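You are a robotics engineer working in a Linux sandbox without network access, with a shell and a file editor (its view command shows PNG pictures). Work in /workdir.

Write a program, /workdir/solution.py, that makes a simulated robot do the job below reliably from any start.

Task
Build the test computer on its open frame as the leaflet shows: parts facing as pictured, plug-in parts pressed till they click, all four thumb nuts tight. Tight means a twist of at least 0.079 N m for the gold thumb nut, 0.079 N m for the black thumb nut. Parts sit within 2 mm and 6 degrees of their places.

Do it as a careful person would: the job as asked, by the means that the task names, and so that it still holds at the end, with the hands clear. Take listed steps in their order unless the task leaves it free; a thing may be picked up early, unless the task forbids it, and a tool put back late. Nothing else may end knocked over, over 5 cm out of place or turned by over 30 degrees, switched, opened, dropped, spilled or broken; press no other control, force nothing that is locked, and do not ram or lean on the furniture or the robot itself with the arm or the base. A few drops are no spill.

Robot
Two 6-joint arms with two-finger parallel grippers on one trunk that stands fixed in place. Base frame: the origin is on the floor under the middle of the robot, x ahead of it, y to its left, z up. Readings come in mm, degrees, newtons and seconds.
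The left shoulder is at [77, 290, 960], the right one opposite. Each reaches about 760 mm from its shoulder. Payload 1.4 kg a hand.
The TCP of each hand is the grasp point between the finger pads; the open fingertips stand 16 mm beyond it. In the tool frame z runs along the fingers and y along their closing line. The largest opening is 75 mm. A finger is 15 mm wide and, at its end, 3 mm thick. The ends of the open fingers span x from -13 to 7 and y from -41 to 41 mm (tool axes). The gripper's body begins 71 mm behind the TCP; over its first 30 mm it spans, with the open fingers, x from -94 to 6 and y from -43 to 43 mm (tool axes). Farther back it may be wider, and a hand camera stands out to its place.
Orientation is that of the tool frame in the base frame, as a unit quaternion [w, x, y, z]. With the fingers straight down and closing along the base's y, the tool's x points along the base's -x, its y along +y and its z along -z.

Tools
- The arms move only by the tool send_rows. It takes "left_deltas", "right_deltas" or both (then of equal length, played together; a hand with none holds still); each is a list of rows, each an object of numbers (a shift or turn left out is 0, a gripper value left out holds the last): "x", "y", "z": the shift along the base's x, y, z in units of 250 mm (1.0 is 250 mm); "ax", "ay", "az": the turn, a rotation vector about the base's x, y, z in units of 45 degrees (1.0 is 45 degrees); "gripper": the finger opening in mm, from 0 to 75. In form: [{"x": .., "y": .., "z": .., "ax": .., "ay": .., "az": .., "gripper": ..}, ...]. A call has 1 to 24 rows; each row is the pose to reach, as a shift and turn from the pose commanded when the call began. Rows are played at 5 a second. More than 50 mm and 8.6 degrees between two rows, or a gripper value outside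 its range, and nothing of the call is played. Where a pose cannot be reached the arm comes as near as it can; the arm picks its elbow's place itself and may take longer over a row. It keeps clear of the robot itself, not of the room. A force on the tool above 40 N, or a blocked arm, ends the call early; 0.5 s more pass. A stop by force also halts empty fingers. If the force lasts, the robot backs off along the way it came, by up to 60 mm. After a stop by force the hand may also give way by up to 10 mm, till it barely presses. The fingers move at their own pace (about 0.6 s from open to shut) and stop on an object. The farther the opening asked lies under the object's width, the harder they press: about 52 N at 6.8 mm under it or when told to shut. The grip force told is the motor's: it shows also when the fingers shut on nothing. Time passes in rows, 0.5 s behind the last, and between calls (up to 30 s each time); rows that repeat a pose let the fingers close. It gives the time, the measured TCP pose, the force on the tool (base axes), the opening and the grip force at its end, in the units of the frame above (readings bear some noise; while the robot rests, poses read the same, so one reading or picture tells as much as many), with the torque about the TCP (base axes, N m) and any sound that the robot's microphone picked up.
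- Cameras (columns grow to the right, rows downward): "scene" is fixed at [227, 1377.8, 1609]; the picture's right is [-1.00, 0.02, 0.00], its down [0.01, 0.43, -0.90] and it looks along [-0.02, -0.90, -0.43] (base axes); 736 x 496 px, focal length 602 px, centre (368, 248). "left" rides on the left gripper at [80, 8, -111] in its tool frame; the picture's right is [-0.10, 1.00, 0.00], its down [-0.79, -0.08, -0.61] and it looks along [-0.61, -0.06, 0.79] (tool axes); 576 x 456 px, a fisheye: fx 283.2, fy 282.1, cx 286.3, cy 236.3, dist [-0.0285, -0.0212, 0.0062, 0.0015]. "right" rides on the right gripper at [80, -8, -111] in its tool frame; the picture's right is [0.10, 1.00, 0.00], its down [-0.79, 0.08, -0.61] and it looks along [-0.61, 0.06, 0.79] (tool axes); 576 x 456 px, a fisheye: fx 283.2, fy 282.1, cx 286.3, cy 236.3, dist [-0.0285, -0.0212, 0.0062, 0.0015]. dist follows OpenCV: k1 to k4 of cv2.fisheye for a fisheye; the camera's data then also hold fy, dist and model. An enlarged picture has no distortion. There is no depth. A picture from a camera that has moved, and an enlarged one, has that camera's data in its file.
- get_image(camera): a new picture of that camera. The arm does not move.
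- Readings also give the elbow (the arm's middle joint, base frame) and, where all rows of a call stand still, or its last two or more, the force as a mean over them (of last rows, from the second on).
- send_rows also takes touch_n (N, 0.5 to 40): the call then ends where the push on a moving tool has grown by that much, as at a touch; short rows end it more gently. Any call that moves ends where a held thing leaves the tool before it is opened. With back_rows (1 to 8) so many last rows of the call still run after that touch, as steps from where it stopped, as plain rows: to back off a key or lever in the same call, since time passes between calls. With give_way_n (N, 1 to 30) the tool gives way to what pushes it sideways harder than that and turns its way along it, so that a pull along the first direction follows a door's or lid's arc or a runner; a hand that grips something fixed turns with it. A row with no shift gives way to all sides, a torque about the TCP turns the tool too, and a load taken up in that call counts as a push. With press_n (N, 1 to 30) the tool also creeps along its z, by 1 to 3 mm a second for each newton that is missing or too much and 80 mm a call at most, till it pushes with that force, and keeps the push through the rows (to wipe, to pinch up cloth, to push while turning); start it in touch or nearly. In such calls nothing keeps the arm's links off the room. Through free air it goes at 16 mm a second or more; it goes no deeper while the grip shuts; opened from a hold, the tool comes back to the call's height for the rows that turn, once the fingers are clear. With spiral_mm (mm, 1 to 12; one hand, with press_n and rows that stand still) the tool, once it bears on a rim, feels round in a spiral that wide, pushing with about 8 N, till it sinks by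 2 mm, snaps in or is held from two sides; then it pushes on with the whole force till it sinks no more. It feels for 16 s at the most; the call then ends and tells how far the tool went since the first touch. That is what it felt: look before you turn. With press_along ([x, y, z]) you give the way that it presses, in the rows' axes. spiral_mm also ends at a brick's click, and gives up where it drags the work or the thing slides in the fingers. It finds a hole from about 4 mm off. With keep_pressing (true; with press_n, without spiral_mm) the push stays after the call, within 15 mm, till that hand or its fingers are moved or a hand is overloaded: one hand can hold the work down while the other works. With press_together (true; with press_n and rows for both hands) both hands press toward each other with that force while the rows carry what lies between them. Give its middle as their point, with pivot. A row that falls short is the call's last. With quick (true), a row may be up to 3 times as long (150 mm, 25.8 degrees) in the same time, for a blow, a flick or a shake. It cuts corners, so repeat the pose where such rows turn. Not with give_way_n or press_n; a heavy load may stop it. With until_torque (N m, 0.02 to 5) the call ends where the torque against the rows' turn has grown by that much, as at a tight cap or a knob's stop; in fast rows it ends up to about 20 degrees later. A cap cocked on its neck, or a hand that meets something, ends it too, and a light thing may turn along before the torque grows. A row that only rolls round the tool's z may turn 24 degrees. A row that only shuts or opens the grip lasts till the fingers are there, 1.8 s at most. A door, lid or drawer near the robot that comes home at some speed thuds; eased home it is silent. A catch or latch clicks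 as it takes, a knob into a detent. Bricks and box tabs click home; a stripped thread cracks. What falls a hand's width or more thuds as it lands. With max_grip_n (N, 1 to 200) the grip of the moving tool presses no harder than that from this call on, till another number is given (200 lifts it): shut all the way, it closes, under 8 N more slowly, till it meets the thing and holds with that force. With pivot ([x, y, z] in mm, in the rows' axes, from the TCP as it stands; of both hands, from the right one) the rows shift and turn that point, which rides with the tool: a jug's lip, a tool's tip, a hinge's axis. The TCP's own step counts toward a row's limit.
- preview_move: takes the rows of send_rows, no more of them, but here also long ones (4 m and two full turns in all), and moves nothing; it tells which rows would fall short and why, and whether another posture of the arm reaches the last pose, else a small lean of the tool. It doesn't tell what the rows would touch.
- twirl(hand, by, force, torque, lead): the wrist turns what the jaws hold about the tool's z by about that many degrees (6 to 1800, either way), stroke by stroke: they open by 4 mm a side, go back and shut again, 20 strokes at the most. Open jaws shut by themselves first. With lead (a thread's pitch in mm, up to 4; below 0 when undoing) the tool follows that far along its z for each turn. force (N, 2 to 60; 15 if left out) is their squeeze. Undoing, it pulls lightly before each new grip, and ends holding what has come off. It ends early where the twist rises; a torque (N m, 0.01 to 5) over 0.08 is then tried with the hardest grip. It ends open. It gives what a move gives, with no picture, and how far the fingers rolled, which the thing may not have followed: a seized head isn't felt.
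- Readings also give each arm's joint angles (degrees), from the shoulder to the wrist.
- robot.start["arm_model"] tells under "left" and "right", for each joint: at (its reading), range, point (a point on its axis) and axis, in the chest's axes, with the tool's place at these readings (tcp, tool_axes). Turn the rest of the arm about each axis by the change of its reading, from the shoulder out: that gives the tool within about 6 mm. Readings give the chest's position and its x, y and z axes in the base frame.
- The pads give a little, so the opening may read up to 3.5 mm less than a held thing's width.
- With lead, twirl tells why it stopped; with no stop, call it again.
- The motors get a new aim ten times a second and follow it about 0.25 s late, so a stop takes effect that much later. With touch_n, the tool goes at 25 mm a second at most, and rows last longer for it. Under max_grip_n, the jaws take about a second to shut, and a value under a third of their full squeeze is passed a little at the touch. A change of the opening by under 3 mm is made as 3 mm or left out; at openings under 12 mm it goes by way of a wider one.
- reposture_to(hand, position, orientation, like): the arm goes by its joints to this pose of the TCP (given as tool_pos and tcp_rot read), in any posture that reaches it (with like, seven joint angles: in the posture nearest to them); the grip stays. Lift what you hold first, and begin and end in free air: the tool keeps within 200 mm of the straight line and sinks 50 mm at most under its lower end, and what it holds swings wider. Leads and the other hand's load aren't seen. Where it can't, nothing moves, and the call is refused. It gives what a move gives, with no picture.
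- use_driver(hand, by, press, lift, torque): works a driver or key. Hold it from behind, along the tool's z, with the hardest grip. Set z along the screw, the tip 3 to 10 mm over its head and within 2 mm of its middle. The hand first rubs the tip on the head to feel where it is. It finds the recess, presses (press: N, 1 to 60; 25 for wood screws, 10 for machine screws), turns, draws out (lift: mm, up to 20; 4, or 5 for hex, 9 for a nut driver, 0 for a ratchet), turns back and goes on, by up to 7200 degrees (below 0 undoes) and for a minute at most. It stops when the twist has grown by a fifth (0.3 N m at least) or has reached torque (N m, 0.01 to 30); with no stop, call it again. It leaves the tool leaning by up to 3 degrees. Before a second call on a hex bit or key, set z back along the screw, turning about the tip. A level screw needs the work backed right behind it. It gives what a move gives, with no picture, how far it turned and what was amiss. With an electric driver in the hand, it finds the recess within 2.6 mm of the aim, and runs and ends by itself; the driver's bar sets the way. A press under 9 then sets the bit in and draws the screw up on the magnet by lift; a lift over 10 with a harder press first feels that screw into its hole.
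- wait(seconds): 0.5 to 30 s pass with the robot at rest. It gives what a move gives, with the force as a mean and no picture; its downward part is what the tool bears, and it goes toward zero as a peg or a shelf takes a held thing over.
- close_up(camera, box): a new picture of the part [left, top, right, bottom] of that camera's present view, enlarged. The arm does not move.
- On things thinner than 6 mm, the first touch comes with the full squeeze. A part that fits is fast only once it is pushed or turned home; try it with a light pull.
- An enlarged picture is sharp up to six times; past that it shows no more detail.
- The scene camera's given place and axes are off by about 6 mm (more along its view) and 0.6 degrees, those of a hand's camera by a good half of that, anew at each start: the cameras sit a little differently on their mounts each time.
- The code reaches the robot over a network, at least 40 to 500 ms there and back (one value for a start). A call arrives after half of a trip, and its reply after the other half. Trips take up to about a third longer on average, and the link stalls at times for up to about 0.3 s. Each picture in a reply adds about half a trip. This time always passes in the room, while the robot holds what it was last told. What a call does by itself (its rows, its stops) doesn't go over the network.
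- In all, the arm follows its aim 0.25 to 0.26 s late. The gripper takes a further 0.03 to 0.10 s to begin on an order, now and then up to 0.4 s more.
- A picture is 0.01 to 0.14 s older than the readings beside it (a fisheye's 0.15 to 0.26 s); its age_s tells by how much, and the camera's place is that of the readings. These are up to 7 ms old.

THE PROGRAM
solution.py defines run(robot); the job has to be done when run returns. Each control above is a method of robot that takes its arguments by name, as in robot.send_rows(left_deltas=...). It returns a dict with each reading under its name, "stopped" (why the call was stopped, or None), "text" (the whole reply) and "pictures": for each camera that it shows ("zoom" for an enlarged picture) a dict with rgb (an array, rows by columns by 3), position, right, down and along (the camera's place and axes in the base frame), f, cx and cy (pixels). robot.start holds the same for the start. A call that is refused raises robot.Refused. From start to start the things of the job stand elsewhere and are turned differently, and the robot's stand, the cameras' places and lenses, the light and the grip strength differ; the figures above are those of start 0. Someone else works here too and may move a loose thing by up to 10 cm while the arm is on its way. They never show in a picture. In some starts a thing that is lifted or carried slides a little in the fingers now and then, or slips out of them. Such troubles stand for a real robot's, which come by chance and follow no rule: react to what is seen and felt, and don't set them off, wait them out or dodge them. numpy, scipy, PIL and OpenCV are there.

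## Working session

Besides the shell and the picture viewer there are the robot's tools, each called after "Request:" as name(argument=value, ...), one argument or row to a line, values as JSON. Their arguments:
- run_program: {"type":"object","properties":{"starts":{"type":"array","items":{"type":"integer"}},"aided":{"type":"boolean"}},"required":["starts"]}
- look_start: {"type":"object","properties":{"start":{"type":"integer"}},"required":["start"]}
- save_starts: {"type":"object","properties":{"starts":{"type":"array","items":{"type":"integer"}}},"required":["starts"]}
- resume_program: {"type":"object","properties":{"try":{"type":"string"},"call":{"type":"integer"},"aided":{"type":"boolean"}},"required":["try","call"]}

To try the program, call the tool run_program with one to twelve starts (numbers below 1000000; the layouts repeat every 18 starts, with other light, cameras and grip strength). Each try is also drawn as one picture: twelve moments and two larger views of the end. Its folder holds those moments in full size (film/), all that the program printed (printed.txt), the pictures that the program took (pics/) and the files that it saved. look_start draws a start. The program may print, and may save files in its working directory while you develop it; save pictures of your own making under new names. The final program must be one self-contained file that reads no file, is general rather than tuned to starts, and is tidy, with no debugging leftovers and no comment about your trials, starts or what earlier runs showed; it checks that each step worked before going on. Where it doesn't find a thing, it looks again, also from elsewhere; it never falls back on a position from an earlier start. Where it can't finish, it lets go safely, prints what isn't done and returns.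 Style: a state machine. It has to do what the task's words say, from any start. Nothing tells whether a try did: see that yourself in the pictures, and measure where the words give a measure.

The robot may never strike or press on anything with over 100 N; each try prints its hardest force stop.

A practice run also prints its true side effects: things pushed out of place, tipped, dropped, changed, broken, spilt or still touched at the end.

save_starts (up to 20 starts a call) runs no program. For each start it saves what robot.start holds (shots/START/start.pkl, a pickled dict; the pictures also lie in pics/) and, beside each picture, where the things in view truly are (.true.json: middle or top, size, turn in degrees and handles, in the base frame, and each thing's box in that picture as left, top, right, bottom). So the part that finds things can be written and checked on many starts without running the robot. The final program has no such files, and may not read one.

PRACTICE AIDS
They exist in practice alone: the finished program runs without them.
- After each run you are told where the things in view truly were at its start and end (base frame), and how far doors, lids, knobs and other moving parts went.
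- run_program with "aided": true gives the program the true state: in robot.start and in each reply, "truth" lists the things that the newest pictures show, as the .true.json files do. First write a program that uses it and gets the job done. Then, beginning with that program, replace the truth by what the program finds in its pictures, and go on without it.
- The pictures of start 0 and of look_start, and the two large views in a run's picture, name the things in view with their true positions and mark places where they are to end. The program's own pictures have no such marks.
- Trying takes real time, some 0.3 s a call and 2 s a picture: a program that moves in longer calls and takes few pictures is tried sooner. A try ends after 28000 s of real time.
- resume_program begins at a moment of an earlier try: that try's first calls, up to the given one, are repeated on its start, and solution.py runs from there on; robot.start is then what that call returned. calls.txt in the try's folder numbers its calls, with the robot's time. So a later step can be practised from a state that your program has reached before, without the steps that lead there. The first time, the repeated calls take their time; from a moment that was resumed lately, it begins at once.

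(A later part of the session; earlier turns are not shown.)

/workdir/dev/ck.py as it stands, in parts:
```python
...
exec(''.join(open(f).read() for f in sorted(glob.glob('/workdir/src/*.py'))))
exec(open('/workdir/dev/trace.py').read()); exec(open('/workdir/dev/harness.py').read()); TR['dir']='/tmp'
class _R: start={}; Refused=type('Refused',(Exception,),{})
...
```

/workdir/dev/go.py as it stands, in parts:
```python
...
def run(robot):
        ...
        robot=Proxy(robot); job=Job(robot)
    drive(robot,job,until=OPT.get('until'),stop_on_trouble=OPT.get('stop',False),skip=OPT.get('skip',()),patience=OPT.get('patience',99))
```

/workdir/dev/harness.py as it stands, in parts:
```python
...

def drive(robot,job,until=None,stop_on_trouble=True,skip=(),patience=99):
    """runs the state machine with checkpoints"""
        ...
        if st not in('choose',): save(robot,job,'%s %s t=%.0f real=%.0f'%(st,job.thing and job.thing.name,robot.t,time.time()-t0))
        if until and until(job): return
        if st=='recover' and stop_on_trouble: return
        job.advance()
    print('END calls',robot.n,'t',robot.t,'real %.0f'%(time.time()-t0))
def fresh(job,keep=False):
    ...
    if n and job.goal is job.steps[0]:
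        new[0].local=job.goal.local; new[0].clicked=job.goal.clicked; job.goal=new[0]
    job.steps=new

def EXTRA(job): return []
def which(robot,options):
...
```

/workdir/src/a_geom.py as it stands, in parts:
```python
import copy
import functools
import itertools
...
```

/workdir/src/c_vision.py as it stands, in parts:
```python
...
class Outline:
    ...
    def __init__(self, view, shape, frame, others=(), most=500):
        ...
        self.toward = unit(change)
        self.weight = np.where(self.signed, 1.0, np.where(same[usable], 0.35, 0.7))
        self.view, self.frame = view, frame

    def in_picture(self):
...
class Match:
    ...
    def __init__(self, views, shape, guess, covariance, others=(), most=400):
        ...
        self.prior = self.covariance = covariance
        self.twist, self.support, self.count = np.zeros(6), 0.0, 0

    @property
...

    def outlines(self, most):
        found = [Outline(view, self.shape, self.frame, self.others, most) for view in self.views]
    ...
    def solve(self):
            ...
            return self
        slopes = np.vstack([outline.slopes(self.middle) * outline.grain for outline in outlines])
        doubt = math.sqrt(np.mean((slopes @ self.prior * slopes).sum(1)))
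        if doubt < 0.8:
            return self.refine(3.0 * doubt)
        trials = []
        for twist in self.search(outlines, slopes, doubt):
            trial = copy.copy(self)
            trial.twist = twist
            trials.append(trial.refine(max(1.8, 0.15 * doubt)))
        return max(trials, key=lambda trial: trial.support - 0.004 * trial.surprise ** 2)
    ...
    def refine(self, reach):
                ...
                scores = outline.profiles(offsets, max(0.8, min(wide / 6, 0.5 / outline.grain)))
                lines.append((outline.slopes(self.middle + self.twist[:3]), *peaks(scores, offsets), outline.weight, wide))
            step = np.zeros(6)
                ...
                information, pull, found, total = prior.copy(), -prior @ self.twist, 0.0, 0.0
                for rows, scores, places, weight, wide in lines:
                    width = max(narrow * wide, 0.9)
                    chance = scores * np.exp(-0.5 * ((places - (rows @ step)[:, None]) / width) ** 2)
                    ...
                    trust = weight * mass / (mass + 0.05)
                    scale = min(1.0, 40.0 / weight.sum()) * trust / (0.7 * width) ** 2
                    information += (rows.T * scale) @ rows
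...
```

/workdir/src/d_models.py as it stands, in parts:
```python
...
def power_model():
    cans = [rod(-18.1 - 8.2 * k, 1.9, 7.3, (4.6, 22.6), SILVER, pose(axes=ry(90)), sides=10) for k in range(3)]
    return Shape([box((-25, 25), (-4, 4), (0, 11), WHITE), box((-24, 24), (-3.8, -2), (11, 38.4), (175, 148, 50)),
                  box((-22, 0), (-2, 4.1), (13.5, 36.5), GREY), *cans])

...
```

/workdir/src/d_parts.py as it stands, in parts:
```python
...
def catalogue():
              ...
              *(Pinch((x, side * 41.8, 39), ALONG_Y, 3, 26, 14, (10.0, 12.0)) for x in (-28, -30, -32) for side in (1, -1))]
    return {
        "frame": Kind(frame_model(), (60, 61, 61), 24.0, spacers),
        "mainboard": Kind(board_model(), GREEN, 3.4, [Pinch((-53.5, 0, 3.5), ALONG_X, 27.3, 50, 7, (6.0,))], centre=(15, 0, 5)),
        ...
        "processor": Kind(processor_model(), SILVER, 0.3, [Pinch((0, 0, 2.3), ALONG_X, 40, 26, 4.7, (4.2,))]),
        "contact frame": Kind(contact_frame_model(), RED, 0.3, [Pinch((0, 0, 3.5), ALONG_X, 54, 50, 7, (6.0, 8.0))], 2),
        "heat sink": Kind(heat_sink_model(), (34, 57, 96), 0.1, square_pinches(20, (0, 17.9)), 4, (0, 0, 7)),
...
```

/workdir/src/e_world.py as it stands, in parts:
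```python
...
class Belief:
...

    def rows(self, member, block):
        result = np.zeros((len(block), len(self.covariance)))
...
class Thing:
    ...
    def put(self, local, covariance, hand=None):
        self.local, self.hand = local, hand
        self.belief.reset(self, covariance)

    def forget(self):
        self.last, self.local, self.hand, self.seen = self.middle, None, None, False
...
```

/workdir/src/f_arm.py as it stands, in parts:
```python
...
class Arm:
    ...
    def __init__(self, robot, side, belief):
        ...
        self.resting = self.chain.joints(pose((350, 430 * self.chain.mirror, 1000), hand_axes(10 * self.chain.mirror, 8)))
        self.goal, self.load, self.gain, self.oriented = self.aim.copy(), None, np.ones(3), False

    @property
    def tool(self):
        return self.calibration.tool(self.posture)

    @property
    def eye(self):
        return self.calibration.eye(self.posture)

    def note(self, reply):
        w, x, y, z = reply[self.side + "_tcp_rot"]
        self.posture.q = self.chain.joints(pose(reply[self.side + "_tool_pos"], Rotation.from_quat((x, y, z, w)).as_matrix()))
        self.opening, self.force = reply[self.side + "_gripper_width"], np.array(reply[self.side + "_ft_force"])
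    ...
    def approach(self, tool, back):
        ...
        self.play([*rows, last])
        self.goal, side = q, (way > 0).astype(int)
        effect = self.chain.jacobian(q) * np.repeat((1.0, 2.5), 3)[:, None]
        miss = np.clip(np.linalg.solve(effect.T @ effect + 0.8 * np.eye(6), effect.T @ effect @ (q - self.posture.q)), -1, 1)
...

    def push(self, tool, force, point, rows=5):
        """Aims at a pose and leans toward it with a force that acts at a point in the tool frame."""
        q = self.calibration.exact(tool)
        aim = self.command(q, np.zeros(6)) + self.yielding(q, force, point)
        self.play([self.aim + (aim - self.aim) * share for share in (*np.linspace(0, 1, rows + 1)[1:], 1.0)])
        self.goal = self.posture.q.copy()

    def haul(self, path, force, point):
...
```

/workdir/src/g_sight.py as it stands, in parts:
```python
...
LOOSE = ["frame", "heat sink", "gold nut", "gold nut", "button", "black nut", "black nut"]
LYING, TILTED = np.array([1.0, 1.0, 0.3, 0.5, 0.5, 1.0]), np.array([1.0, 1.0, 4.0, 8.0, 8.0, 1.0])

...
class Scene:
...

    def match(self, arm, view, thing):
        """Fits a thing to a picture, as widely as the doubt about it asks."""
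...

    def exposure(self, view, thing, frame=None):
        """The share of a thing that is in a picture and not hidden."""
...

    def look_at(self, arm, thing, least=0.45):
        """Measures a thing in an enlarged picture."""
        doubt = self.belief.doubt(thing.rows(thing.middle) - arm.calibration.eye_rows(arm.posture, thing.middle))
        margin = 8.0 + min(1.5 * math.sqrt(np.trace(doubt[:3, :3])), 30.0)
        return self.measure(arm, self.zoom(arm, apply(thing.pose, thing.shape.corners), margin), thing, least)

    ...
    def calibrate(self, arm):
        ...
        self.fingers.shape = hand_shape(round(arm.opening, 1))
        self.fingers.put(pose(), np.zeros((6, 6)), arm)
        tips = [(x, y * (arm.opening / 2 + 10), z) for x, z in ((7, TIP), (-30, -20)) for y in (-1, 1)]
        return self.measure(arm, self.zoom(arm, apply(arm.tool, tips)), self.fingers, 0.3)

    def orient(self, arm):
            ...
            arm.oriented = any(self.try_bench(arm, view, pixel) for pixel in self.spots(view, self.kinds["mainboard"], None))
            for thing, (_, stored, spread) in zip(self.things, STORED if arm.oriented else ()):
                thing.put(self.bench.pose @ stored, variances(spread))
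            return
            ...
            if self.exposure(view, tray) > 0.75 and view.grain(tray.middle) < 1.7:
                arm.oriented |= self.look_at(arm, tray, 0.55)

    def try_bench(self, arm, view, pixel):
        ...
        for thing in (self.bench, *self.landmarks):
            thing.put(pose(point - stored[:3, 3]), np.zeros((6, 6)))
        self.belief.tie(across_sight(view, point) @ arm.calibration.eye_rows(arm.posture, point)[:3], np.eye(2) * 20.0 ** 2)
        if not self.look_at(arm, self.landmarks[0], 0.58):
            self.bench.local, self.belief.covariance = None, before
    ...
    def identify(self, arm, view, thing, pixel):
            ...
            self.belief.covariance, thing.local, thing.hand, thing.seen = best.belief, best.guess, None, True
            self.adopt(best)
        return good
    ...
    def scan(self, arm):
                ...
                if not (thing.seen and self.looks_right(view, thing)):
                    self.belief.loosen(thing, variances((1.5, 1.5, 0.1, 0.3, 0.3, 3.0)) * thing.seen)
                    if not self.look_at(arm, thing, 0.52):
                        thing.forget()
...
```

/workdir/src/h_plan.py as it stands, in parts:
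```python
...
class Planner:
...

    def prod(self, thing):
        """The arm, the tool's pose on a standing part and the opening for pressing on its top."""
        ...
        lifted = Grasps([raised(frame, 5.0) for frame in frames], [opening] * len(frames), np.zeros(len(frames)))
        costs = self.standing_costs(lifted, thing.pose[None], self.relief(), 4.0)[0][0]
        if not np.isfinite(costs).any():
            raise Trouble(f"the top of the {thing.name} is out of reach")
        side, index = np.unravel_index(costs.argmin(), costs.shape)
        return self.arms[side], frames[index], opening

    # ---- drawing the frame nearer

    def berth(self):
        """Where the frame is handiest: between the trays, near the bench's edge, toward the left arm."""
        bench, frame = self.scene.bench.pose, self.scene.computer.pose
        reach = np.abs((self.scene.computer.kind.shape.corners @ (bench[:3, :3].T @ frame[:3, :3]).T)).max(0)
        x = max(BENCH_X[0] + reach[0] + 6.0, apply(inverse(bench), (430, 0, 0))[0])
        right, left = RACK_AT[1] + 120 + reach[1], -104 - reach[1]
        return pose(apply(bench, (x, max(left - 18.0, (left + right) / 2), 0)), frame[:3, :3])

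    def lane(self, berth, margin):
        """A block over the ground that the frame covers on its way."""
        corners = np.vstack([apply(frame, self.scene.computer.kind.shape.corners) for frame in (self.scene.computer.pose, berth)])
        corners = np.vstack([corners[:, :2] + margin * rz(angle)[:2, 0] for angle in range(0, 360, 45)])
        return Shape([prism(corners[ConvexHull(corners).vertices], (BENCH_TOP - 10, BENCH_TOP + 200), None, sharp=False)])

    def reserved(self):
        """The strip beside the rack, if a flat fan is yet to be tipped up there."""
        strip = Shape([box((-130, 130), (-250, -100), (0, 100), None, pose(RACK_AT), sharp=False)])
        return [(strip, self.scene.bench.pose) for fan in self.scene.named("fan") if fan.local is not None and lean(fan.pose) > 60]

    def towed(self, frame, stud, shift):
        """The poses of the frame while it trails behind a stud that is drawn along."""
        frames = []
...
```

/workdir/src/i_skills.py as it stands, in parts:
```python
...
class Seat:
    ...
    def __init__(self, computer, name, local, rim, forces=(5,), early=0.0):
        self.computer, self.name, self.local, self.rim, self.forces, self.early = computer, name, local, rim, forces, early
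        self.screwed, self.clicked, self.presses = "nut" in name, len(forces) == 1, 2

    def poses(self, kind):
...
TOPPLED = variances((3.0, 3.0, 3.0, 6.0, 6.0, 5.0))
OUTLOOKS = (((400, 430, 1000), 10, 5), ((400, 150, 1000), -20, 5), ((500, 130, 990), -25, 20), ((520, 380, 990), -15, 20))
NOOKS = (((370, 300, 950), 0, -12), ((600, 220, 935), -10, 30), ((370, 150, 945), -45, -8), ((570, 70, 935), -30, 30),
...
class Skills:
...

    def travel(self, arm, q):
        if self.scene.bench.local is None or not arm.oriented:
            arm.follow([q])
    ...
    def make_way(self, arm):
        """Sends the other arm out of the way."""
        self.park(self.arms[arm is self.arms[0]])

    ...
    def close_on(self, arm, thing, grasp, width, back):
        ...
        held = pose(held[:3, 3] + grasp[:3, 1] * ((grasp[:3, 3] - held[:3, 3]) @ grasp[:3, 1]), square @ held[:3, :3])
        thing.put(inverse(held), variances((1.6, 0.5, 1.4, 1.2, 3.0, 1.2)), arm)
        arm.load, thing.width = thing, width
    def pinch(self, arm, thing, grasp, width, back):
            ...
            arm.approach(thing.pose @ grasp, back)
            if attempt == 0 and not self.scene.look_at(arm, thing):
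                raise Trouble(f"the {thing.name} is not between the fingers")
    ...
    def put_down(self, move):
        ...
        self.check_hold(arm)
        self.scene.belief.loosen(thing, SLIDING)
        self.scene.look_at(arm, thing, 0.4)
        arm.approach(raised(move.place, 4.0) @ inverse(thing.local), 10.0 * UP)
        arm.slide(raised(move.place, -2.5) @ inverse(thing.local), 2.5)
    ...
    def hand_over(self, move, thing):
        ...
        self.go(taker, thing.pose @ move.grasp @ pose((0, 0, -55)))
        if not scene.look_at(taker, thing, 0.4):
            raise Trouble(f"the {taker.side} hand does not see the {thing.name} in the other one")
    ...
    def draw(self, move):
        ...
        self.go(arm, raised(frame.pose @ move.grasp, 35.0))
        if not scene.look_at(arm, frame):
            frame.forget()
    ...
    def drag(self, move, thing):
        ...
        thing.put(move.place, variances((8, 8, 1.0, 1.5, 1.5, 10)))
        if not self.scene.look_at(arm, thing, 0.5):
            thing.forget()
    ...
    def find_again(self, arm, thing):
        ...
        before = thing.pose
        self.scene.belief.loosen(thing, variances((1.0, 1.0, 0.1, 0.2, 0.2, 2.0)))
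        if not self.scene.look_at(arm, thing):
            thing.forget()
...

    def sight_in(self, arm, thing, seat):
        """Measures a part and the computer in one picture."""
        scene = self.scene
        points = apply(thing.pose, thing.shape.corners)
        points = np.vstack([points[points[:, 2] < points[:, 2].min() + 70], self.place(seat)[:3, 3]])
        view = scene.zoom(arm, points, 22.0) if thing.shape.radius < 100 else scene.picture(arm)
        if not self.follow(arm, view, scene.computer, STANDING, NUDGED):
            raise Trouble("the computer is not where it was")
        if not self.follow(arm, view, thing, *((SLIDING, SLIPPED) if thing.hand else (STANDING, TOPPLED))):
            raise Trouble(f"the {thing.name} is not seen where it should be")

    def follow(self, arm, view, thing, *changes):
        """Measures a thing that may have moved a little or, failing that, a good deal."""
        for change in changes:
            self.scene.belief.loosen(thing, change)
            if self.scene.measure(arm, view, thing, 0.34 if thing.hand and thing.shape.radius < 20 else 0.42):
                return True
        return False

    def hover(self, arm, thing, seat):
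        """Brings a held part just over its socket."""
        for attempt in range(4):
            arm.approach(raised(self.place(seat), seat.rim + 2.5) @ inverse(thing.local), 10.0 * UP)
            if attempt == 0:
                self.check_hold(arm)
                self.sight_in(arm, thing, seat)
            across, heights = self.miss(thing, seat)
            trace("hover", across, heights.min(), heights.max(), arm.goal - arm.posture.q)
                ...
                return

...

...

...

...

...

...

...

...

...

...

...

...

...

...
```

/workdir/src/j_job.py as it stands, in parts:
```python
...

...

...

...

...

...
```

```bash
cd /workdir && cat > /tmp/e1.py <<'EOF'
exec(open('dev/ed.py').read())
# ---- vision
sub('c','''        self.weight = np.where(self.signed, 1.0, np.where(same[usable], 0.35, 0.7))
''','''        self.weight = np.where(self.signed, 1.0, np.where(same[usable], 0.35, 0.7))
        self.model_error = np.bincount(edge[usable])[edge[usable]] * (0.2 / self.grain) ** 2
''')
sub('c','''        self.twist, self.support, self.count = np.zeros(6), 0.0, 0
''','''        self.twist, self.support, self.count, self.slopes = np.zeros(6), 0.0, 0, np.zeros((1, 6))
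''')
sub('c','''    def outlines(self, most):''','''    @property
    def doubt(self):
        """How far from the guess its edges may be, in millimetres."""
        return math.sqrt(np.mean((self.slopes @ self.prior * self.slopes).sum(1)))

    @property
    def moved(self):
        """How far from the guess its edges are, in millimetres."""
        return math.sqrt(np.mean((self.slopes @ self.twist) ** 2))

    def outlines(self, most):''')
sub('c','''        slopes = np.vstack([outline.slopes(self.middle) * outline.grain for outline in outlines])
        doubt = math.sqrt(np.mean((slopes @ self.prior * slopes).sum(1)))
        if doubt < 0.8:
            return self.refine(3.0 * doubt)
        trials = []
        for twist in self.search(outlines, slopes, doubt):
            trial = copy.copy(self)
            trial.twist = twist
            trials.append(trial.refine(max(1.8, 0.15 * doubt)))''','''        self.slopes = np.vstack([outline.slopes(self.middle) * outline.grain for outline in outlines])
        if self.doubt < 0.8:
            return self.refine(3.0 * self.doubt)
        trials = []
        for twist in self.search(outlines, self.slopes, self.doubt):
            trial = copy.copy(self)
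            trial.twist = twist
            trials.append(trial.refine(max(1.8, 0.15 * self.doubt)))''')
sub('c','''*peaks(scores, offsets), outline.weight, wide))''','''*peaks(scores, offsets), outline, wide))''')
sub('c','''                for rows, scores, places, weight, wide in lines:
                    width = max(narrow * wide, 0.9)''','''                for rows, scores, places, outline, wide in lines:
                    weight, width = outline.weight, max(narrow * wide, 0.9)''')
sub('c','''                    scale = min(1.0, 40.0 / weight.sum()) * trust / (0.7 * width) ** 2''','''                    scale = trust / (max(1.0, weight.sum() / 40.0) * (0.7 * width) ** 2 + outline.model_error)''')
# ---- models
sub('src/d_models.py','''    cans = [rod(-18.1 - 8.2 * k, 1.9, 7.3, (4.6, 22.6), SILVER, pose(axes=ry(90)), sides=10) for k in range(3)]
    return Shape([box((-25, 25), (-4, 4), (0, 11), WHITE), box((-24, 24), (-3.8, -2), (11, 38.4), (175, 148, 50)),
                  box((-22, 0), (-2, 4.1), (13.5, 36.5), GREY), *cans])''','''    cans = [rod(-17.9 - 8.2 * k, 1.6, 7.3, (4.6, 22.4), SILVER, pose(axes=ry(90)), sides=10) for k in range(3)]
    choke = [(-21, 11.2), (1, 11.2), (2.4, 12.6), (2.4, 35), (1, 36.4), (-21, 36.4), (-22.4, 35), (-22.4, 12.6)]
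    return Shape([box((-25, 25), (-4, 4), (0, 11), WHITE), box((-24, 24), (-4.05, -2.3), (11, 38), (175, 148, 50)),
                  Solid(*(level(choke, y)[:, [0, 2, 1]] for y in (-2.3, 4.2)), GREY), *cans])''')
sub('src/d_parts.py','''        "contact frame": Kind(contact_frame_model(), RED, 0.3, [Pinch((0, 0, 3.5), ALONG_X, 54, 50, 7, (6.0, 8.0))], 2),''','''        "contact frame": Kind(contact_frame_model(), RED, 0.3, [Pinch((0, 0, 3.5), ALONG_X, 54, 50, 7, (6.0, 8.0)), *ears], 2),''')
sub('src/d_parts.py','''    return {
''','''    ears = [Pinch((0, side * 45, 3.5), ALONG_X, 18, 12, 7, (6.0, 8.0)) for side in (1, -1)]
    return {
''')
# ---- world
sub('e','''    def rows(self, member, block):''','''    def derive(self, member, rows, covariance):
        """Makes a member's error follow from the others', to within a covariance."""
        shared = rows @ self.covariance
        self.covariance[member.slot], self.covariance[:, member.slot] = shared, shared.T
        self.covariance[member.slot, member.slot] = shared @ rows.T + covariance

    def rows(self, member, block):''')
sub('e','''    def forget(self):''','''    def put_on(self, carrier, local, covariance):
        self.local, self.hand = carrier.pose @ local, None
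        self.belief.derive(self, carrier.rows(self.middle), covariance)

    def forget(self):''')
# ---- arm
sub('f','''        self.goal, self.load, self.gain, self.oriented = self.aim.copy(), None, np.ones(3), False
''','''        self.goal, self.load, self.gain, self.oriented, self.watching = self.aim.copy(), None, np.ones(3), False, False
''')
sub('f','''        self.goal, side = q, (way > 0).astype(int)
        effect''','''        self.goal = q
        if (self.tool - tool)[:3, 3] @ unit(back) < 2.5:
            self.learn_leads(q, (way > 0).astype(int))

    def learn_leads(self, q, side):
        effect''')
sub('f','''    def push(self, tool, force, point, rows=5):
        """Aims at a pose and leans toward it with a force that acts at a point in the tool frame."""
        q = self.calibration.exact(tool)
        aim = self.command(q, np.zeros(6)) + self.yielding(q, force, point)
        self.play([self.aim + (aim - self.aim) * share for share in (*np.linspace(0, 1, rows + 1)[1:], 1.0)])
        self.goal = self.posture.q.copy()
''','''    def strength(self, q, point):
        """The hardest downward push at a point in the tool frame that the soft joints allow."""
        far, wide = gap(self.chain.tool(q), self.chain.tool(q + self.yielding(q, -20.0 * UP, point)))
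        return 20.0 * min(112.0 / far, 18.5 / wide)

    def push(self, tool, force, point, rows=5):
        """Aims at a pose and leans toward it with a force that acts at a point in the tool frame."""
        q = self.calibration.exact(tool)
        aim = self.command(q, np.zeros(6)) + self.yielding(q, force, point)
        far, wide = gap(self.chain.tool(self.aim), self.chain.tool(aim))
        rows = max(rows, math.ceil(max(far / 30, wide / 5)))
        self.play([self.aim + (aim - self.aim) * share for share in (*np.linspace(0, 1, rows + 1)[1:], 1.0)])
        self.goal = self.posture.q.copy()
''')
# ---- sight
swap('g','    def match(self, arm, view, thing):','    def exposure(','''    def match(self, arm, view, thing, change=STILL):
        """Fits a thing to a picture, as widely as the doubt about it and a change since the last look ask."""
        view.eye = arm.eye
        middle, radius = thing.middle, min(thing.shape.radius, 150.0)
        own = thing.rows(middle)[:, thing.slot]
        rows = thing.rows(middle) - arm.calibration.eye_rows(arm.posture, middle)
        sight = middle - view.eye[:3, 3]
        noise = variances([0.08] * 3 + [math.degrees(0.08 / radius)] * 3) + own @ change @ own.T
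        noise[:3, :3] += np.outer(sight, sight) * (0.14 / radius + 1.0 / radius ** 2) ** 2
        match = Match([view], thing.shape, thing.pose, self.belief.doubt(rows) + noise, self.scenery(thing)).solve()
        match.rows, match.change, match.colours = rows, change, match.colouring()
        match.quality = math.sqrt(match.support * match.colours) * (match.count >= 8)
        match.good = match.quality >= np.interp(match.doubt, (1.0, 4.0), (0.3, 0.42)) and match.surprise < 7.0
        return match

    def adopt(self, thing, match):
        self.belief.loosen(thing, match.change)
        self.belief.learn(match.rows, match.prior, match.twist, match.covariance)

    def measure(self, arm, view, thing, change=STILL, upset=None, least=0.0):
        """Measures a thing that may have moved a little or, if that fits clearly better, a good deal."""
        match = self.match(arm, view, thing, change)
        if upset is not None and (match.quality < 0.62 or match.surprise > 4.0):
            wide = self.match(arm, view, thing, upset)
            match = wide if wide.good and (wide.quality > match.quality + 0.06 or not match.good) else match
        good = match.good and match.quality >= least
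        trace("measure", thing.name + "*" * (match.change is upset), match, good, view, self)
        if good and not (thing.hand is arm and thing.seen and match.moved < 0.1):
            self.adopt(thing, match)
            view.eye, thing.seen = arm.eye, True
        return good

''')
sub('g','''    def look_at(self, arm, thing, least=0.45):
        """Measures a thing in an enlarged picture."""
        doubt = self.belief.doubt(thing.rows(thing.middle) - arm.calibration.eye_rows(arm.posture, thing.middle))
        margin = 8.0 + min(1.5 * math.sqrt(np.trace(doubt[:3, :3])), 30.0)
        return self.measure(arm, self.zoom(arm, apply(thing.pose, thing.shape.corners), margin), thing, least)''','''    def look_at(self, arm, thing, change=STILL, upset=None, least=0.0):
        """Measures a thing in an enlarged picture."""
        doubt = self.belief.doubt(thing.rows(thing.middle) - arm.calibration.eye_rows(arm.posture, thing.middle)) + change
        margin = (8.0 if upset is None else 14.0) + min(1.5 * math.sqrt(np.trace(doubt[:3, :3])), 30.0)
        return self.measure(arm, self.zoom(arm, apply(thing.pose, thing.shape.corners), margin), thing, change, upset, least)''')
sub('g','''self.zoom(arm, apply(arm.tool, tips)), self.fingers, 0.3)''','''self.zoom(arm, apply(arm.tool, tips)), self.fingers)''')
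sub('g','''        self.fingers.put(pose(), np.zeros((6, 6)), arm)
''','''        self.fingers.put(pose(), STILL, arm)
''')
sub('e','''        self.local, self.hand = local, hand
        self.belief.reset''','''        self.local, self.hand, self.seen = local, hand, self.seen and hand is None
        self.belief.reset''')
sub('g','self.look_at(arm, tray, 0.55)','self.look_at(arm, tray, least=0.55)')
sub('g','self.look_at(arm, self.landmarks[0], 0.58)','self.look_at(arm, self.landmarks[0], least=0.58)')
sub('g','thing.put(pose(point - stored[:3, 3]), np.zeros((6, 6)))','thing.put(pose(point - stored[:3, 3]), STILL)')
sub('g','            self.adopt(best)','            self.adopt(thing, best)')
sub('g','''                    self.belief.loosen(thing, variances((1.5, 1.5, 0.1, 0.3, 0.3, 3.0)) * thing.seen)
                    if not self.look_at(arm, thing, 0.52):''','''                    if not self.look_at(arm, thing, SETTLED if thing.seen else STILL, NUDGED if thing.seen else None, 0.38):''')
sub('g','''LYING, TILTED =''','''STILL, STANDING = np.zeros((6, 6)), variances((0.1, 0.1, 0.02, 0.02, 0.02, 0.05))
SETTLED, NUDGED = variances((0.8, 0.8, 0.1, 0.2, 0.2, 1.5)), variances((6.0, 6.0, 0.2, 0.1, 0.1, 4.0))
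SLIDING, SLIPPED = variances((0.15, 0.05, 0.15, 0.08, 0.3, 0.08)), variances((5.0, 0.7, 5.0, 2.0, 14.0, 2.0))
UNSURE, TOPPLED = variances((1.5, 0.1, 1.5, 0.3, 1.5, 0.3)), variances((3.0, 3.0, 3.0, 6.0, 6.0, 5.0))
LYING, TILTED =''')
sub('g','''        for thing, (_, stored, spread) in zip(self.things, STORED if arm.oriented else ()):
                thing.put(self.bench.pose @ stored, variances(spread))''','''        for thing, (_, stored, spread) in zip(self.things, STORED if arm.oriented else ()):
                thing.put(self.bench.pose @ stored, variances(spread))''')
EOF
cat dev/ed.py; python3 /tmp/e1.py
```

```text
def sub(path,a,b,n=1):
    path='/workdir/src/'+[f for f in __import__('os').listdir('/workdir/src') if f.startswith(path)][0] if len(path)==1 else path
    s=open(path).read(); assert s.count(a)>=1,(path,a); assert n==0 or s.count(a)==1,('many',path,a); open(path,'w').write(s.replace(a,b))
def swap(path,start,end,new):
    path='/workdir/src/'+[f for f in __import__('os').listdir('/workdir/src') if f.startswith(path)][0]
    s=open(path).read(); i=s.index(start); j=s.index(end,i+1) if end else len(s); open(path,'w').write(s[:i]+new+s[j:])
```

```bash
cd /workdir && cat > /tmp/e2.py <<'EOF'
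exec(open('dev/ed.py').read())
sub('i','''        self.screwed, self.clicked, self.presses = "nut" in name, len(forces) == 1, 2
''','''        self.screwed, self.plugged = "nut" in name, len(forces) > 1
        self.started, self.fast, self.presses = False, False, 0
''')
swap('i','SLIDING, SLIPPED = ','OUTLOOKS = ','')
sub('i','''    def travel(self, arm, q):
''','''    def other(self, arm):
        return self.arms[arm is self.arms[0]]

    def travel(self, arm, q):
        arm.watching = False
''')
sub('i','self.park(self.arms[arm is self.arms[0]])','self.park(self.other(arm))')
sub('i','variances((1.6, 0.5, 1.4, 1.2, 3.0, 1.2))','variances((1.1, 0.4, 1.0, 1.0, 1.5, 1.0))')
sub('i','if attempt == 0 and not self.scene.look_at(arm, thing):','if attempt == 0 and not self.scene.look_at(arm, thing, STILL, SLIPPED if thing.hand else NUDGED):')
sub('i','''        self.scene.belief.loosen(thing, SLIDING)
        self.scene.look_at(arm, thing, 0.4)
''','''        self.scene.look_at(arm, thing, SLIDING, SLIPPED)
''')
sub('i','''        scene.belief.loosen(thing, SLIDING)
        scene.look_at(giver, thing, 0.4)
''','''        scene.look_at(giver, thing, SLIDING, SLIPPED)
''')
sub('i','if not scene.look_at(taker, thing, 0.4):','if not scene.look_at(taker, thing, UNSURE, SLIPPED):')
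sub('i','if not scene.look_at(arm, frame):','if not scene.look_at(arm, frame, STANDING, NUDGED):')
sub('i','self.scene.look_at(arm, thing, 0.5)','self.scene.look_at(arm, thing, least=0.47)',0)
sub('i','''        self.scene.belief.loosen(thing, variances((1.0, 1.0, 0.1, 0.2, 0.2, 2.0)))
        if not self.scene.look_at(arm, thing):''','''        if not self.scene.look_at(arm, thing, SETTLED, NUDGED, 0.38):''')
swap('i','    def sight_in(','    def hover(','''    def sight_in(self, arm, thing, seat):
        """Measures a part and the computer in one picture, and again from the side if the other hand is watching."""
        scene, found, seen = self.scene, False, False
        for eye in (arm, self.other(arm))[:1 + self.other(arm).watching]:
            points = apply(thing.pose, thing.shape.corners)
            points = np.vstack([points[points[:, 2] < points[:, 2].min() + 70], self.place(seat)[:3, 3]])
            view = scene.zoom(eye, points, 22.0) if thing.shape.radius < 100 or eye is not arm else scene.picture(eye)
            found |= scene.measure(eye, view, scene.computer, STANDING, NUDGED)
            changes = (STANDING, TOPPLED) if thing.hand is None else (SLIDING if eye is arm else UNSURE, SLIPPED)
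            seen |= scene.measure(eye, view, thing, *changes)
        if not found:
            scene.computer.forget()
            raise Trouble("the computer is not where it was")
        return seen

    def call_witness(self, thing):
        """Has the idle hand come and watch a held part from the side."""
        arm = self.other(thing.hand)
        path = None if arm.watching else self.planner.vantage(arm, thing)
        trace("witness", path and path[-1])
        if path is not None:
            if arm.opening < 70:
                arm.grip(75)
            arm.follow(path)
            arm.watching = True

    def watch(self, arm, thing, seat):
        self.check_hold(arm)
        if not self.sight_in(arm, thing, seat):
            raise Trouble(f"the {thing.name} is not seen in the fingers")

''')
swap('i','    def hover(','    def lower(','''    def hover(self, arm, thing, seat):
        """Brings a held part just over its socket."""
        for attempt in range(4):
            arm.approach(raised(self.place(seat), seat.rim + 2.8) @ inverse(thing.local), 10.0 * UP)
            if attempt == 0:
                self.watch(arm, thing, seat)
            across, heights = self.miss(thing, seat)
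            trace("hover", across, heights.min(), heights.max(), arm.goal - arm.posture.q)
            if norm(across) < 1.0 + 0.2 * attempt:
                return

''')
swap('i','    def bear_down(','    def settle(','''    def bear_down(self, arm, thing, seat, force):
        """Presses a held part straight down where it stands."""
        foot = apply(thing.local, (0, 0, thing.shape.low[2]))
        arm.push(arm.tool, -min(force, arm.strength(arm.posture.q, foot)) * UP, foot)
        trace("bear", force, *self.miss(thing, seat), arm.force, arm.heard)

    def inside(self, thing, seat):
        across, heights = self.miss(thing, seat)
        if seat.rim < 3.0:
            return norm(across) < 1.2 and heights.max() < seat.rim + 0.3
        return norm(across) < 2.2 and heights.max() < seat.rim - min(2.0, 0.35 * seat.rim)

    def carry_to(self, arm, thing, seat):
        self.make_way(arm)
        self.go(arm, raised(self.place(seat), seat.rim + 16.0) @ inverse(thing.local))
        self.check_hold(arm)
        if thing.width < 18 and thing.shape.radius > 25:
            self.call_witness(thing)
        self.watch(arm, thing, seat)

    def feel_in(self, arm, thing, seat, radius):
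        """Lowers a held part into its socket, feeling round for it if it lands on the rim."""
        self.hover(arm, thing, seat)
        self.lower(arm, thing, seat, seat.rim - 3.0)
        if not self.inside(thing, seat):
            self.bear_down(arm, thing, seat, 4.0)
        if not self.inside(thing, seat):
            foot = apply(thing.local, (0, 0, thing.shape.low[2]))
            arm.stir(raised(self.place(seat), seat.rim - 1.0) @ inverse(thing.local), radius, 4.0, foot)
            trace("stir", *self.miss(thing, seat), arm.force, arm.heard)

    def insert(self, arm, thing, seat):
        for radius in (1.5, 2.0, 2.0, 2.5, 3.0):
            self.feel_in(arm, thing, seat, radius)
            if not self.inside(thing, seat) and not arm.clicks:
                self.call_witness(thing)
                arm.calibration.wander(20.0)
                self.watch(arm, thing, seat)
                arm.calibration.wander(20.0)
                trace("in touch", *self.miss(thing, seat))
            if self.inside(thing, seat) or arm.clicks:
                return
        raise Trouble(f"the {thing.name} does not go into its place")

    def fit(self, move, seat):
        """Sets a held part into its place, presses it till it clicks if it is to, and lets go of it."""
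        arm, thing = move.arm, move.arm.load
        self.carry_to(arm, thing, seat)
        arm.clicks = 0
        self.insert(arm, thing, seat)
        self.lower(arm, thing, seat, seat.early - 1.5)
        for force in seat.forces:
            if not arm.clicks:
                self.bear_down(arm, thing, seat, force)
        seat.fast = seat.plugged and arm.clicks > 0
        self.ease(arm)
        self.let_go(arm, move.opening)
        self.expect(thing, seat)
        self.withdraw(arm, self.headroom(thing, inverse(thing.pose) @ arm.tool))

    def expect(self, thing, seat):
        """Takes a part that has been let go of to be in its socket."""
        height = 0.3 * seat.rim * (seat.plugged and not seat.fast)
        thing.put_on(self.scene.computer, raised(seat.local, height), variances((0.4, 0.4, 1.0 + 0.5 * height, 1.0, 1.0, 0.7)))

    def press(self, thing, seat):
        """Presses a part that stands in its socket with the fingertips until it clicks."""
        arm, grasp, opening = self.planner.prod(thing, seat.presses)
        self.make_way(arm)
        self.go(arm, raised(thing.pose @ grasp, 25.0))
        self.sight_in(arm, thing, seat)
        arm.grip(opening)
        self.settle(arm, lambda: raised(thing.pose @ grasp, 3.0), 8.0 * UP)
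        arm.clicks, tips = 0, np.array([0.0, 0.0, TIP])
        arm.slide(raised(thing.pose @ grasp, -1.0), 2.5)
        limit = arm.strength(arm.posture.q, tips)
        with contextlib.suppress(Trouble):
            for force in (*np.minimum((6, 14, 21, 27, 31, 35), limit), *[46] * (seat.presses > 0)):
                if not arm.clicks:
                    arm.push(arm.tool, -force * UP, tips, 5 if force < 40 else 2)
                    trace("press", force, (inverse(self.place(seat)) @ arm.tool @ inverse(grasp))[:3, 3], arm.force, arm.heard)
        seat.fast |= arm.clicks > 0
        arm.push(arm.tool, np.zeros(3), tips, 3)
        self.expect(thing, seat)
        self.withdraw(arm, 25.0)
        return arm

''')
swap('i','    def start_nut(','    def strokes(','''    def start_nut(self, arm, thing, seat):
        """Gets a held nut onto its stud and turns it until it holds against a light pull."""
        for radius in (1.5, 2.0, 2.0, 2.5, 3.0):
            self.feel_in(arm, thing, seat, radius)
            start, middle = arm.tool, thing.pose[:3, 3]
            angle = max(self.orbit(arm, raised(start, 6.0), middle, self.planner.relief())[0], -120)
            arm.spin(start, angle, 7.0, -4.0 * UP, middle)
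            low = self.miss(thing, seat)[1].max()
            arm.push(arm.tool, 6.5 * UP, np.zeros(3))
            high = self.miss(thing, seat)[1].max()
            trace("start nut", angle, low, high, arm.force, arm.opening)
            self.check_hold(arm)
            if high < low + 4.5:
                return
            self.withdraw(arm, 12.0)
            arm.spin(arm.tool, -angle, 12.0)
        raise Trouble(f"the {thing.name} does not catch its thread")

''')
swap('i','    def strokes(','    def join(','''    def strokes(self, arm, thing, seat):
        """The worth of the handiest stroke round a nut's place, the hand's pose at its end and its angle."""
        middle, relief, options = self.place(seat)[:3, 3], self.planner.relief(thing), []
        way = middle - arm.chain.base
        for pitch, swing in itertools.product((0, 10, 20, 30, 40), (0, 45, -45)):
            axes = hand_axes(math.degrees(math.atan2(way[1], way[0])) + swing, pitch)
            tool = pose(middle + UP * (seat.early + 3.0 + 0.06 * pitch) - axes[:, 2] * (TIP - 3.0), axes)
            first, last = self.orbit(arm, tool, middle, relief)
            options.append((last - first - 1.5 * pitch - 200 * (last - first < 40), turned_about(tool, middle, rz(first)), last - first))
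        return max(options, key=lambda option: option[0])

    def fasten(self, move, seat):
        """Starts a held nut on its stud and lets go of it."""
        arm, thing = move.arm, move.arm.load
        self.carry_to(arm, thing, seat)
        self.start_nut(arm, thing, seat)
        seat.started = True
        self.ease(arm)
        self.let_go(arm, 21.0)
        thing.put_on(self.scene.computer, raised(seat.local, 3.5), variances((0.3, 0.3, 1.5, 0.5, 0.5, 1.0)))
        self.withdraw(arm, 18.0)

    def tighten(self, thing, seat):
        """Turns a started nut stroke by stroke until the wrist feels it tight."""
        def worth(option):
            return option[1] + 90 * (gap(option[0].tool, thing.pose)[0] < 60)

        arm, _, end, angle = max(((arm, *self.strokes(arm, thing, seat)) for arm in self.arms), key=worth)
        trace("strokes", arm.side, end[2, 2], angle)
        if angle < 30:
            raise Trouble(f"no hand can go round the {thing.name}")
        end = self.stand_round(arm, thing, seat, end)
        middle, hard = self.place(seat)[:3, 3], 0
        for _ in range(math.ceil(3400 / angle)):
            arm.spin(end, angle, 22.0, middle=middle, opening=21.0)
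            arm.spin(turned_about(end, middle, rz(angle)), -angle, 18.0, middle=middle, opening=0.0)
            lag, torque = arm.chain.mirror * (arm.posture.q[5] - arm.aim[5]), -arm.moment @ arm.tool[:3, 2]
            trace("stroke", lag, torque, arm.opening, (arm.tool - end)[:3, 3], arm.heard)
            if arm.opening < 10.0:
                seat.started = False
                thing.forget()
                raise Trouble(f"the {thing.name} has left its stud")
            hard = hard + 1 if lag > 1.15 or lag > 0.8 and torque > 0.1 else 0
            if hard == 2:
                seat.fast = True
                arm.grip(21.0)
                self.expect(thing, seat)
                self.withdraw(arm, 25.0)
                return arm
        raise Trouble(f"the {thing.name} does not get tight")

    def stand_round(self, arm, thing, seat, tool):
        """Brings the open fingers round a nut on its stud."""
        local = inverse(self.place(seat)) @ tool
        if gap(arm.tool, thing.pose)[0] < 60:
            arm.follow([arm.calibration.exact(raised(tool, 18.0))])
        else:
            self.make_way(arm)
            self.go(arm, raised(tool, 30.0))
            self.sight_in(arm, thing, seat)
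        tool = self.place(seat) @ local
        if abs(arm.opening - 21.0) > 3:
            arm.grip(21.0)
        arm.approach(raised(tool, 9.0), 9.0 * UP)
        arm.slide(tool, 3.0)
        return tool

    def inspect(self, arm, thing, seat):
        """Looks at a part that has been let go of. Gives its sideways error and its height over its place."""
        arm.grip(75)
        if not self.sight_in(arm, thing, seat):
            return np.inf, np.inf
        across, heights = self.miss(thing, seat)
        trace("inspect", across, heights.min(), heights.max())
        return norm(across), heights.max()

''')
sub('src/h_plan.py','''    def prod(self, thing):''','''    def prod(self, thing, attempt):''')
sub('src/h_plan.py','''        costs = self.standing_costs(lifted, thing.pose[None], self.relief(), 4.0)[0][0]
        if not np.isfinite(costs).any():
            raise Trouble(f"the top of the {thing.name} is out of reach")
        side, index = np.unravel_index(costs.argmin(), costs.shape)
        return self.arms[side], frames[index], opening
''','''        costs = self.standing_costs(lifted, thing.pose[None], self.relief(), 4.0)[0][0]
        if not np.isfinite(costs).any():
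            raise Trouble(f"the top of the {thing.name} is out of reach")
        for side, index in np.argwhere(np.isfinite(costs)):
            arm = self.arms[side]
            strength = arm.strength(arm.calibration.exact(thing.pose @ frames[index]), (0, 0, TIP))
            costs[side, index] += max(36.0 + 4 * attempt - strength, 0.0) * (0.3 + 0.3 * attempt)
        side, index = np.unravel_index(costs.argmin(), costs.shape)
        return self.arms[side], frames[index], opening

    def vantage(self, arm, thing):
        """The way to a pose from which an idle hand's camera sees a held part from the side, or None."""
        holder, mount, lens = thing.hand, arm.calibration.mount, arm.lens
        foot = apply(thing.pose, (*thing.shape.middle[:2], thing.shape.low[2] + 10.0))
        hands = [hand_axes(yaw, pitch) for yaw in range(-150, 151, 15) for pitch in (-5, 10, 25)]
        tools = np.array([pose(foot - axes @ apply(mount, (0, 0, far)), axes) for axes in hands for far in (240, 290, 340)])
        eyes, points = tools @ mount, GLOVE.at(tools, np.full(len(tools), 75.0))
        costs = self.reach_costs(arm, tools) + np.linalg.norm(eyes[:, :3, 3] - foot, axis=1) / 100 - 8 * np.abs(eyes[:, :3, 2] @ holder.tool[:3, 1])
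        apart = (placed(tools, -WRIST_TO_TCP[None])[:, 0, 1] - apply(holder.tool, -WRIST_TO_TCP)[1]) * arm.chain.mirror
        costs[(apart < 115) | (eyes[:, 0, 3] < 230) | ~self.relief().clear(points, np.full(points.shape[1], 5))] = np.inf
        rated = []
        for k in np.argsort(costs)[:min(np.isfinite(costs).sum(), 30)]:
            if min(hand_shape(75.0).distance(apply(inverse(raised(holder.tool, up)), points[k, ::2])).min() for up in (-25, 25, 75)) > 20:
                lens.eye = eyes[k]
                rated.append((costs[k] - 8 * self.scene.exposure(lens, thing), k))
        for _, k in sorted(rated)[:3]:
            with contextlib.suppress(Trouble):
                return self.way(arm, arm.calibration.exact(tools[k]))
''')
sub('src/a_geom.py','import copy\n','import contextlib\nimport copy\n')
# ---- job
sub('j','''        if self.pulls:
            return "arrange"
''','''        if self.pulls:
            return "arrange"
        if self.goal.started:
            return "tighten"
''')
swap('j','    def deliver(self):','    def recover(self):','''    def deliver(self):
        if isinstance(self.goal, Aside):
            return "put_down"
        self.goal.local, self.hand = inverse(self.scene.computer.pose) @ self.move.place, self.move.arm
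        if self.goal.screwed:
            self.skills.fasten(self.move, self.goal)
            return "tighten"
        self.goal.presses = 0
        self.skills.fit(self.move, self.goal)
        return "check"

    def tighten(self):
        self.hand = self.skills.tighten(self.thing, self.goal)
        return "check"

    def check(self):
        """A part is done when it is seen in its place and, if it is to, has clicked or got tight."""
        seat = self.goal
        across, height = self.skills.inspect(self.hand, self.thing, seat)
        in_socket = across < 3.0 and height < seat.rim + 1.0
        if seat.plugged and in_socket and (not seat.fast and seat.presses < 3 or height > 2.2 and seat.presses < 1):
            return "press"
        if not seat.fast and (across > 2.0 or height > 2.0):
            if across == np.inf:
                self.thing.forget()
            raise Trouble(f"the {self.thing.name} does not sit right")
        if seat.plugged and not seat.fast:
            print(f"Not sure: the {seat.name} is down in its socket, but no click was heard")
        self.skills.join(self.thing, seat)
        self.steps.pop(0)
        self.troubles, self.searches, self.coaxings, self.shunned = 0, 0, 0, []
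        return "choose"

    def press(self):
        self.hand = self.skills.press(self.thing, self.goal)
        self.goal.presses += 1
        return "check"

''')
sub('dev/harness.py','''new[0].clicked=job.goal.clicked;''','''new[0].__dict__.update({k:v for k,v in job.goal.__dict__.items() if k in('fast','started')});''')
sub('dev/harness.py','''def drive(robot,job,until=None,stop_on_trouble=True,skip=(),patience=99):''','''def drive(robot,job,until=None,stop_on_trouble=True,skip=(),patience=99,cap=4200):''')
sub('dev/harness.py','''        if until and until(job): return
''','''        if until and until(job): return
        if time.time()-t0>cap: print('!!!! TIME CAP'); return
''')
sub('dev/harness.py','def EXTRA(job): return []','def EXTRA(job): return [(a,dict(watching=False)) for a in job.arms]')
sub('dev/go.py',"patience=OPT.get('patience',99))","patience=OPT.get('patience',99),cap=OPT.get('cap',4200))")
EOF
python3 /tmp/e2.py; head -16 src/a_geom.py; sed -n 70,100p dev/sim.py
```

```text
import contextlib
import copy
import functools
import itertools
import math

import cv2
import numpy as np
from scipy.sparse import coo_matrix
from scipy.sparse.csgraph import dijkstra
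from scipy.spatial import ConvexHull
from scipy.spatial.transform import Rotation

# ------------------------------------------------------------------ geometry
# Poses are 4x4 matrices, lengths are millimetres and angles are degrees.

                    except Trouble: out.append('NOPROD')
                K.join(th,seat); job.steps.pop(0); job.coaxings=0
            elif st=='draw': S.computer.put(m.place,Z); out.append('draw%d'%norm(m.shift))
            elif st=='drag':
                goto(m.arm,raised(th.pose@m.grasp,30),m.opening); out.append('\n  drag %s %s o%d %s'%(th.name,m.shift[:2].round(),m.opening,desc(m.arm,th.pose@m.grasp))); th.put(m.place,Z); at(m.arm,raised(m.place@m.grasp,45))
            elif st=='tip_up':
                tools=m.place@tipping_path(m.grasp)[0]; out.append('tip@%d,%d h%d flip%d %s'%(*(m.place-S.bench.pose)[:2,3],heading(m.place),m.grasp,desc(m.arm,tools[0]))); goto(m.arm,raised(tools[0],40),m.opening)
                th.put(m.place@pose((8.5,0,40),rz(0 if th.pose[2,0]>0 else 180)),Z); at(m.arm,raised(tools[-1],45))
            else: raise Trouble('state '+st)
        except Trouble as e:
            out.append('\n  !!! %s %s: %s'%(st,job.thing and job.thing.name,e)); job.state='choose'; job.coaxings=0
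            if job.pulls: job.pulls=0; continue
            seat=job.steps.pop(0)
            for a in S.arms:
                a.load=None; a.goal=a.resting.copy(); a.posture.q=a.resting.copy()
            if job.thing in S.things: K.join(job.thing,seat)
    return ' '.join(out)
if __name__=='__main__':
    for s in map(int,sys.argv[1:]):
        t=time.time(); job=world(s); txt=play(job); open('/tmp/sim%d.txt'%s,'w').write('L%d %.0fs frame@%s\n%s\n'%(s,time.time()-t,job.scene.computer.pose[:2,3].round(),txt))
```

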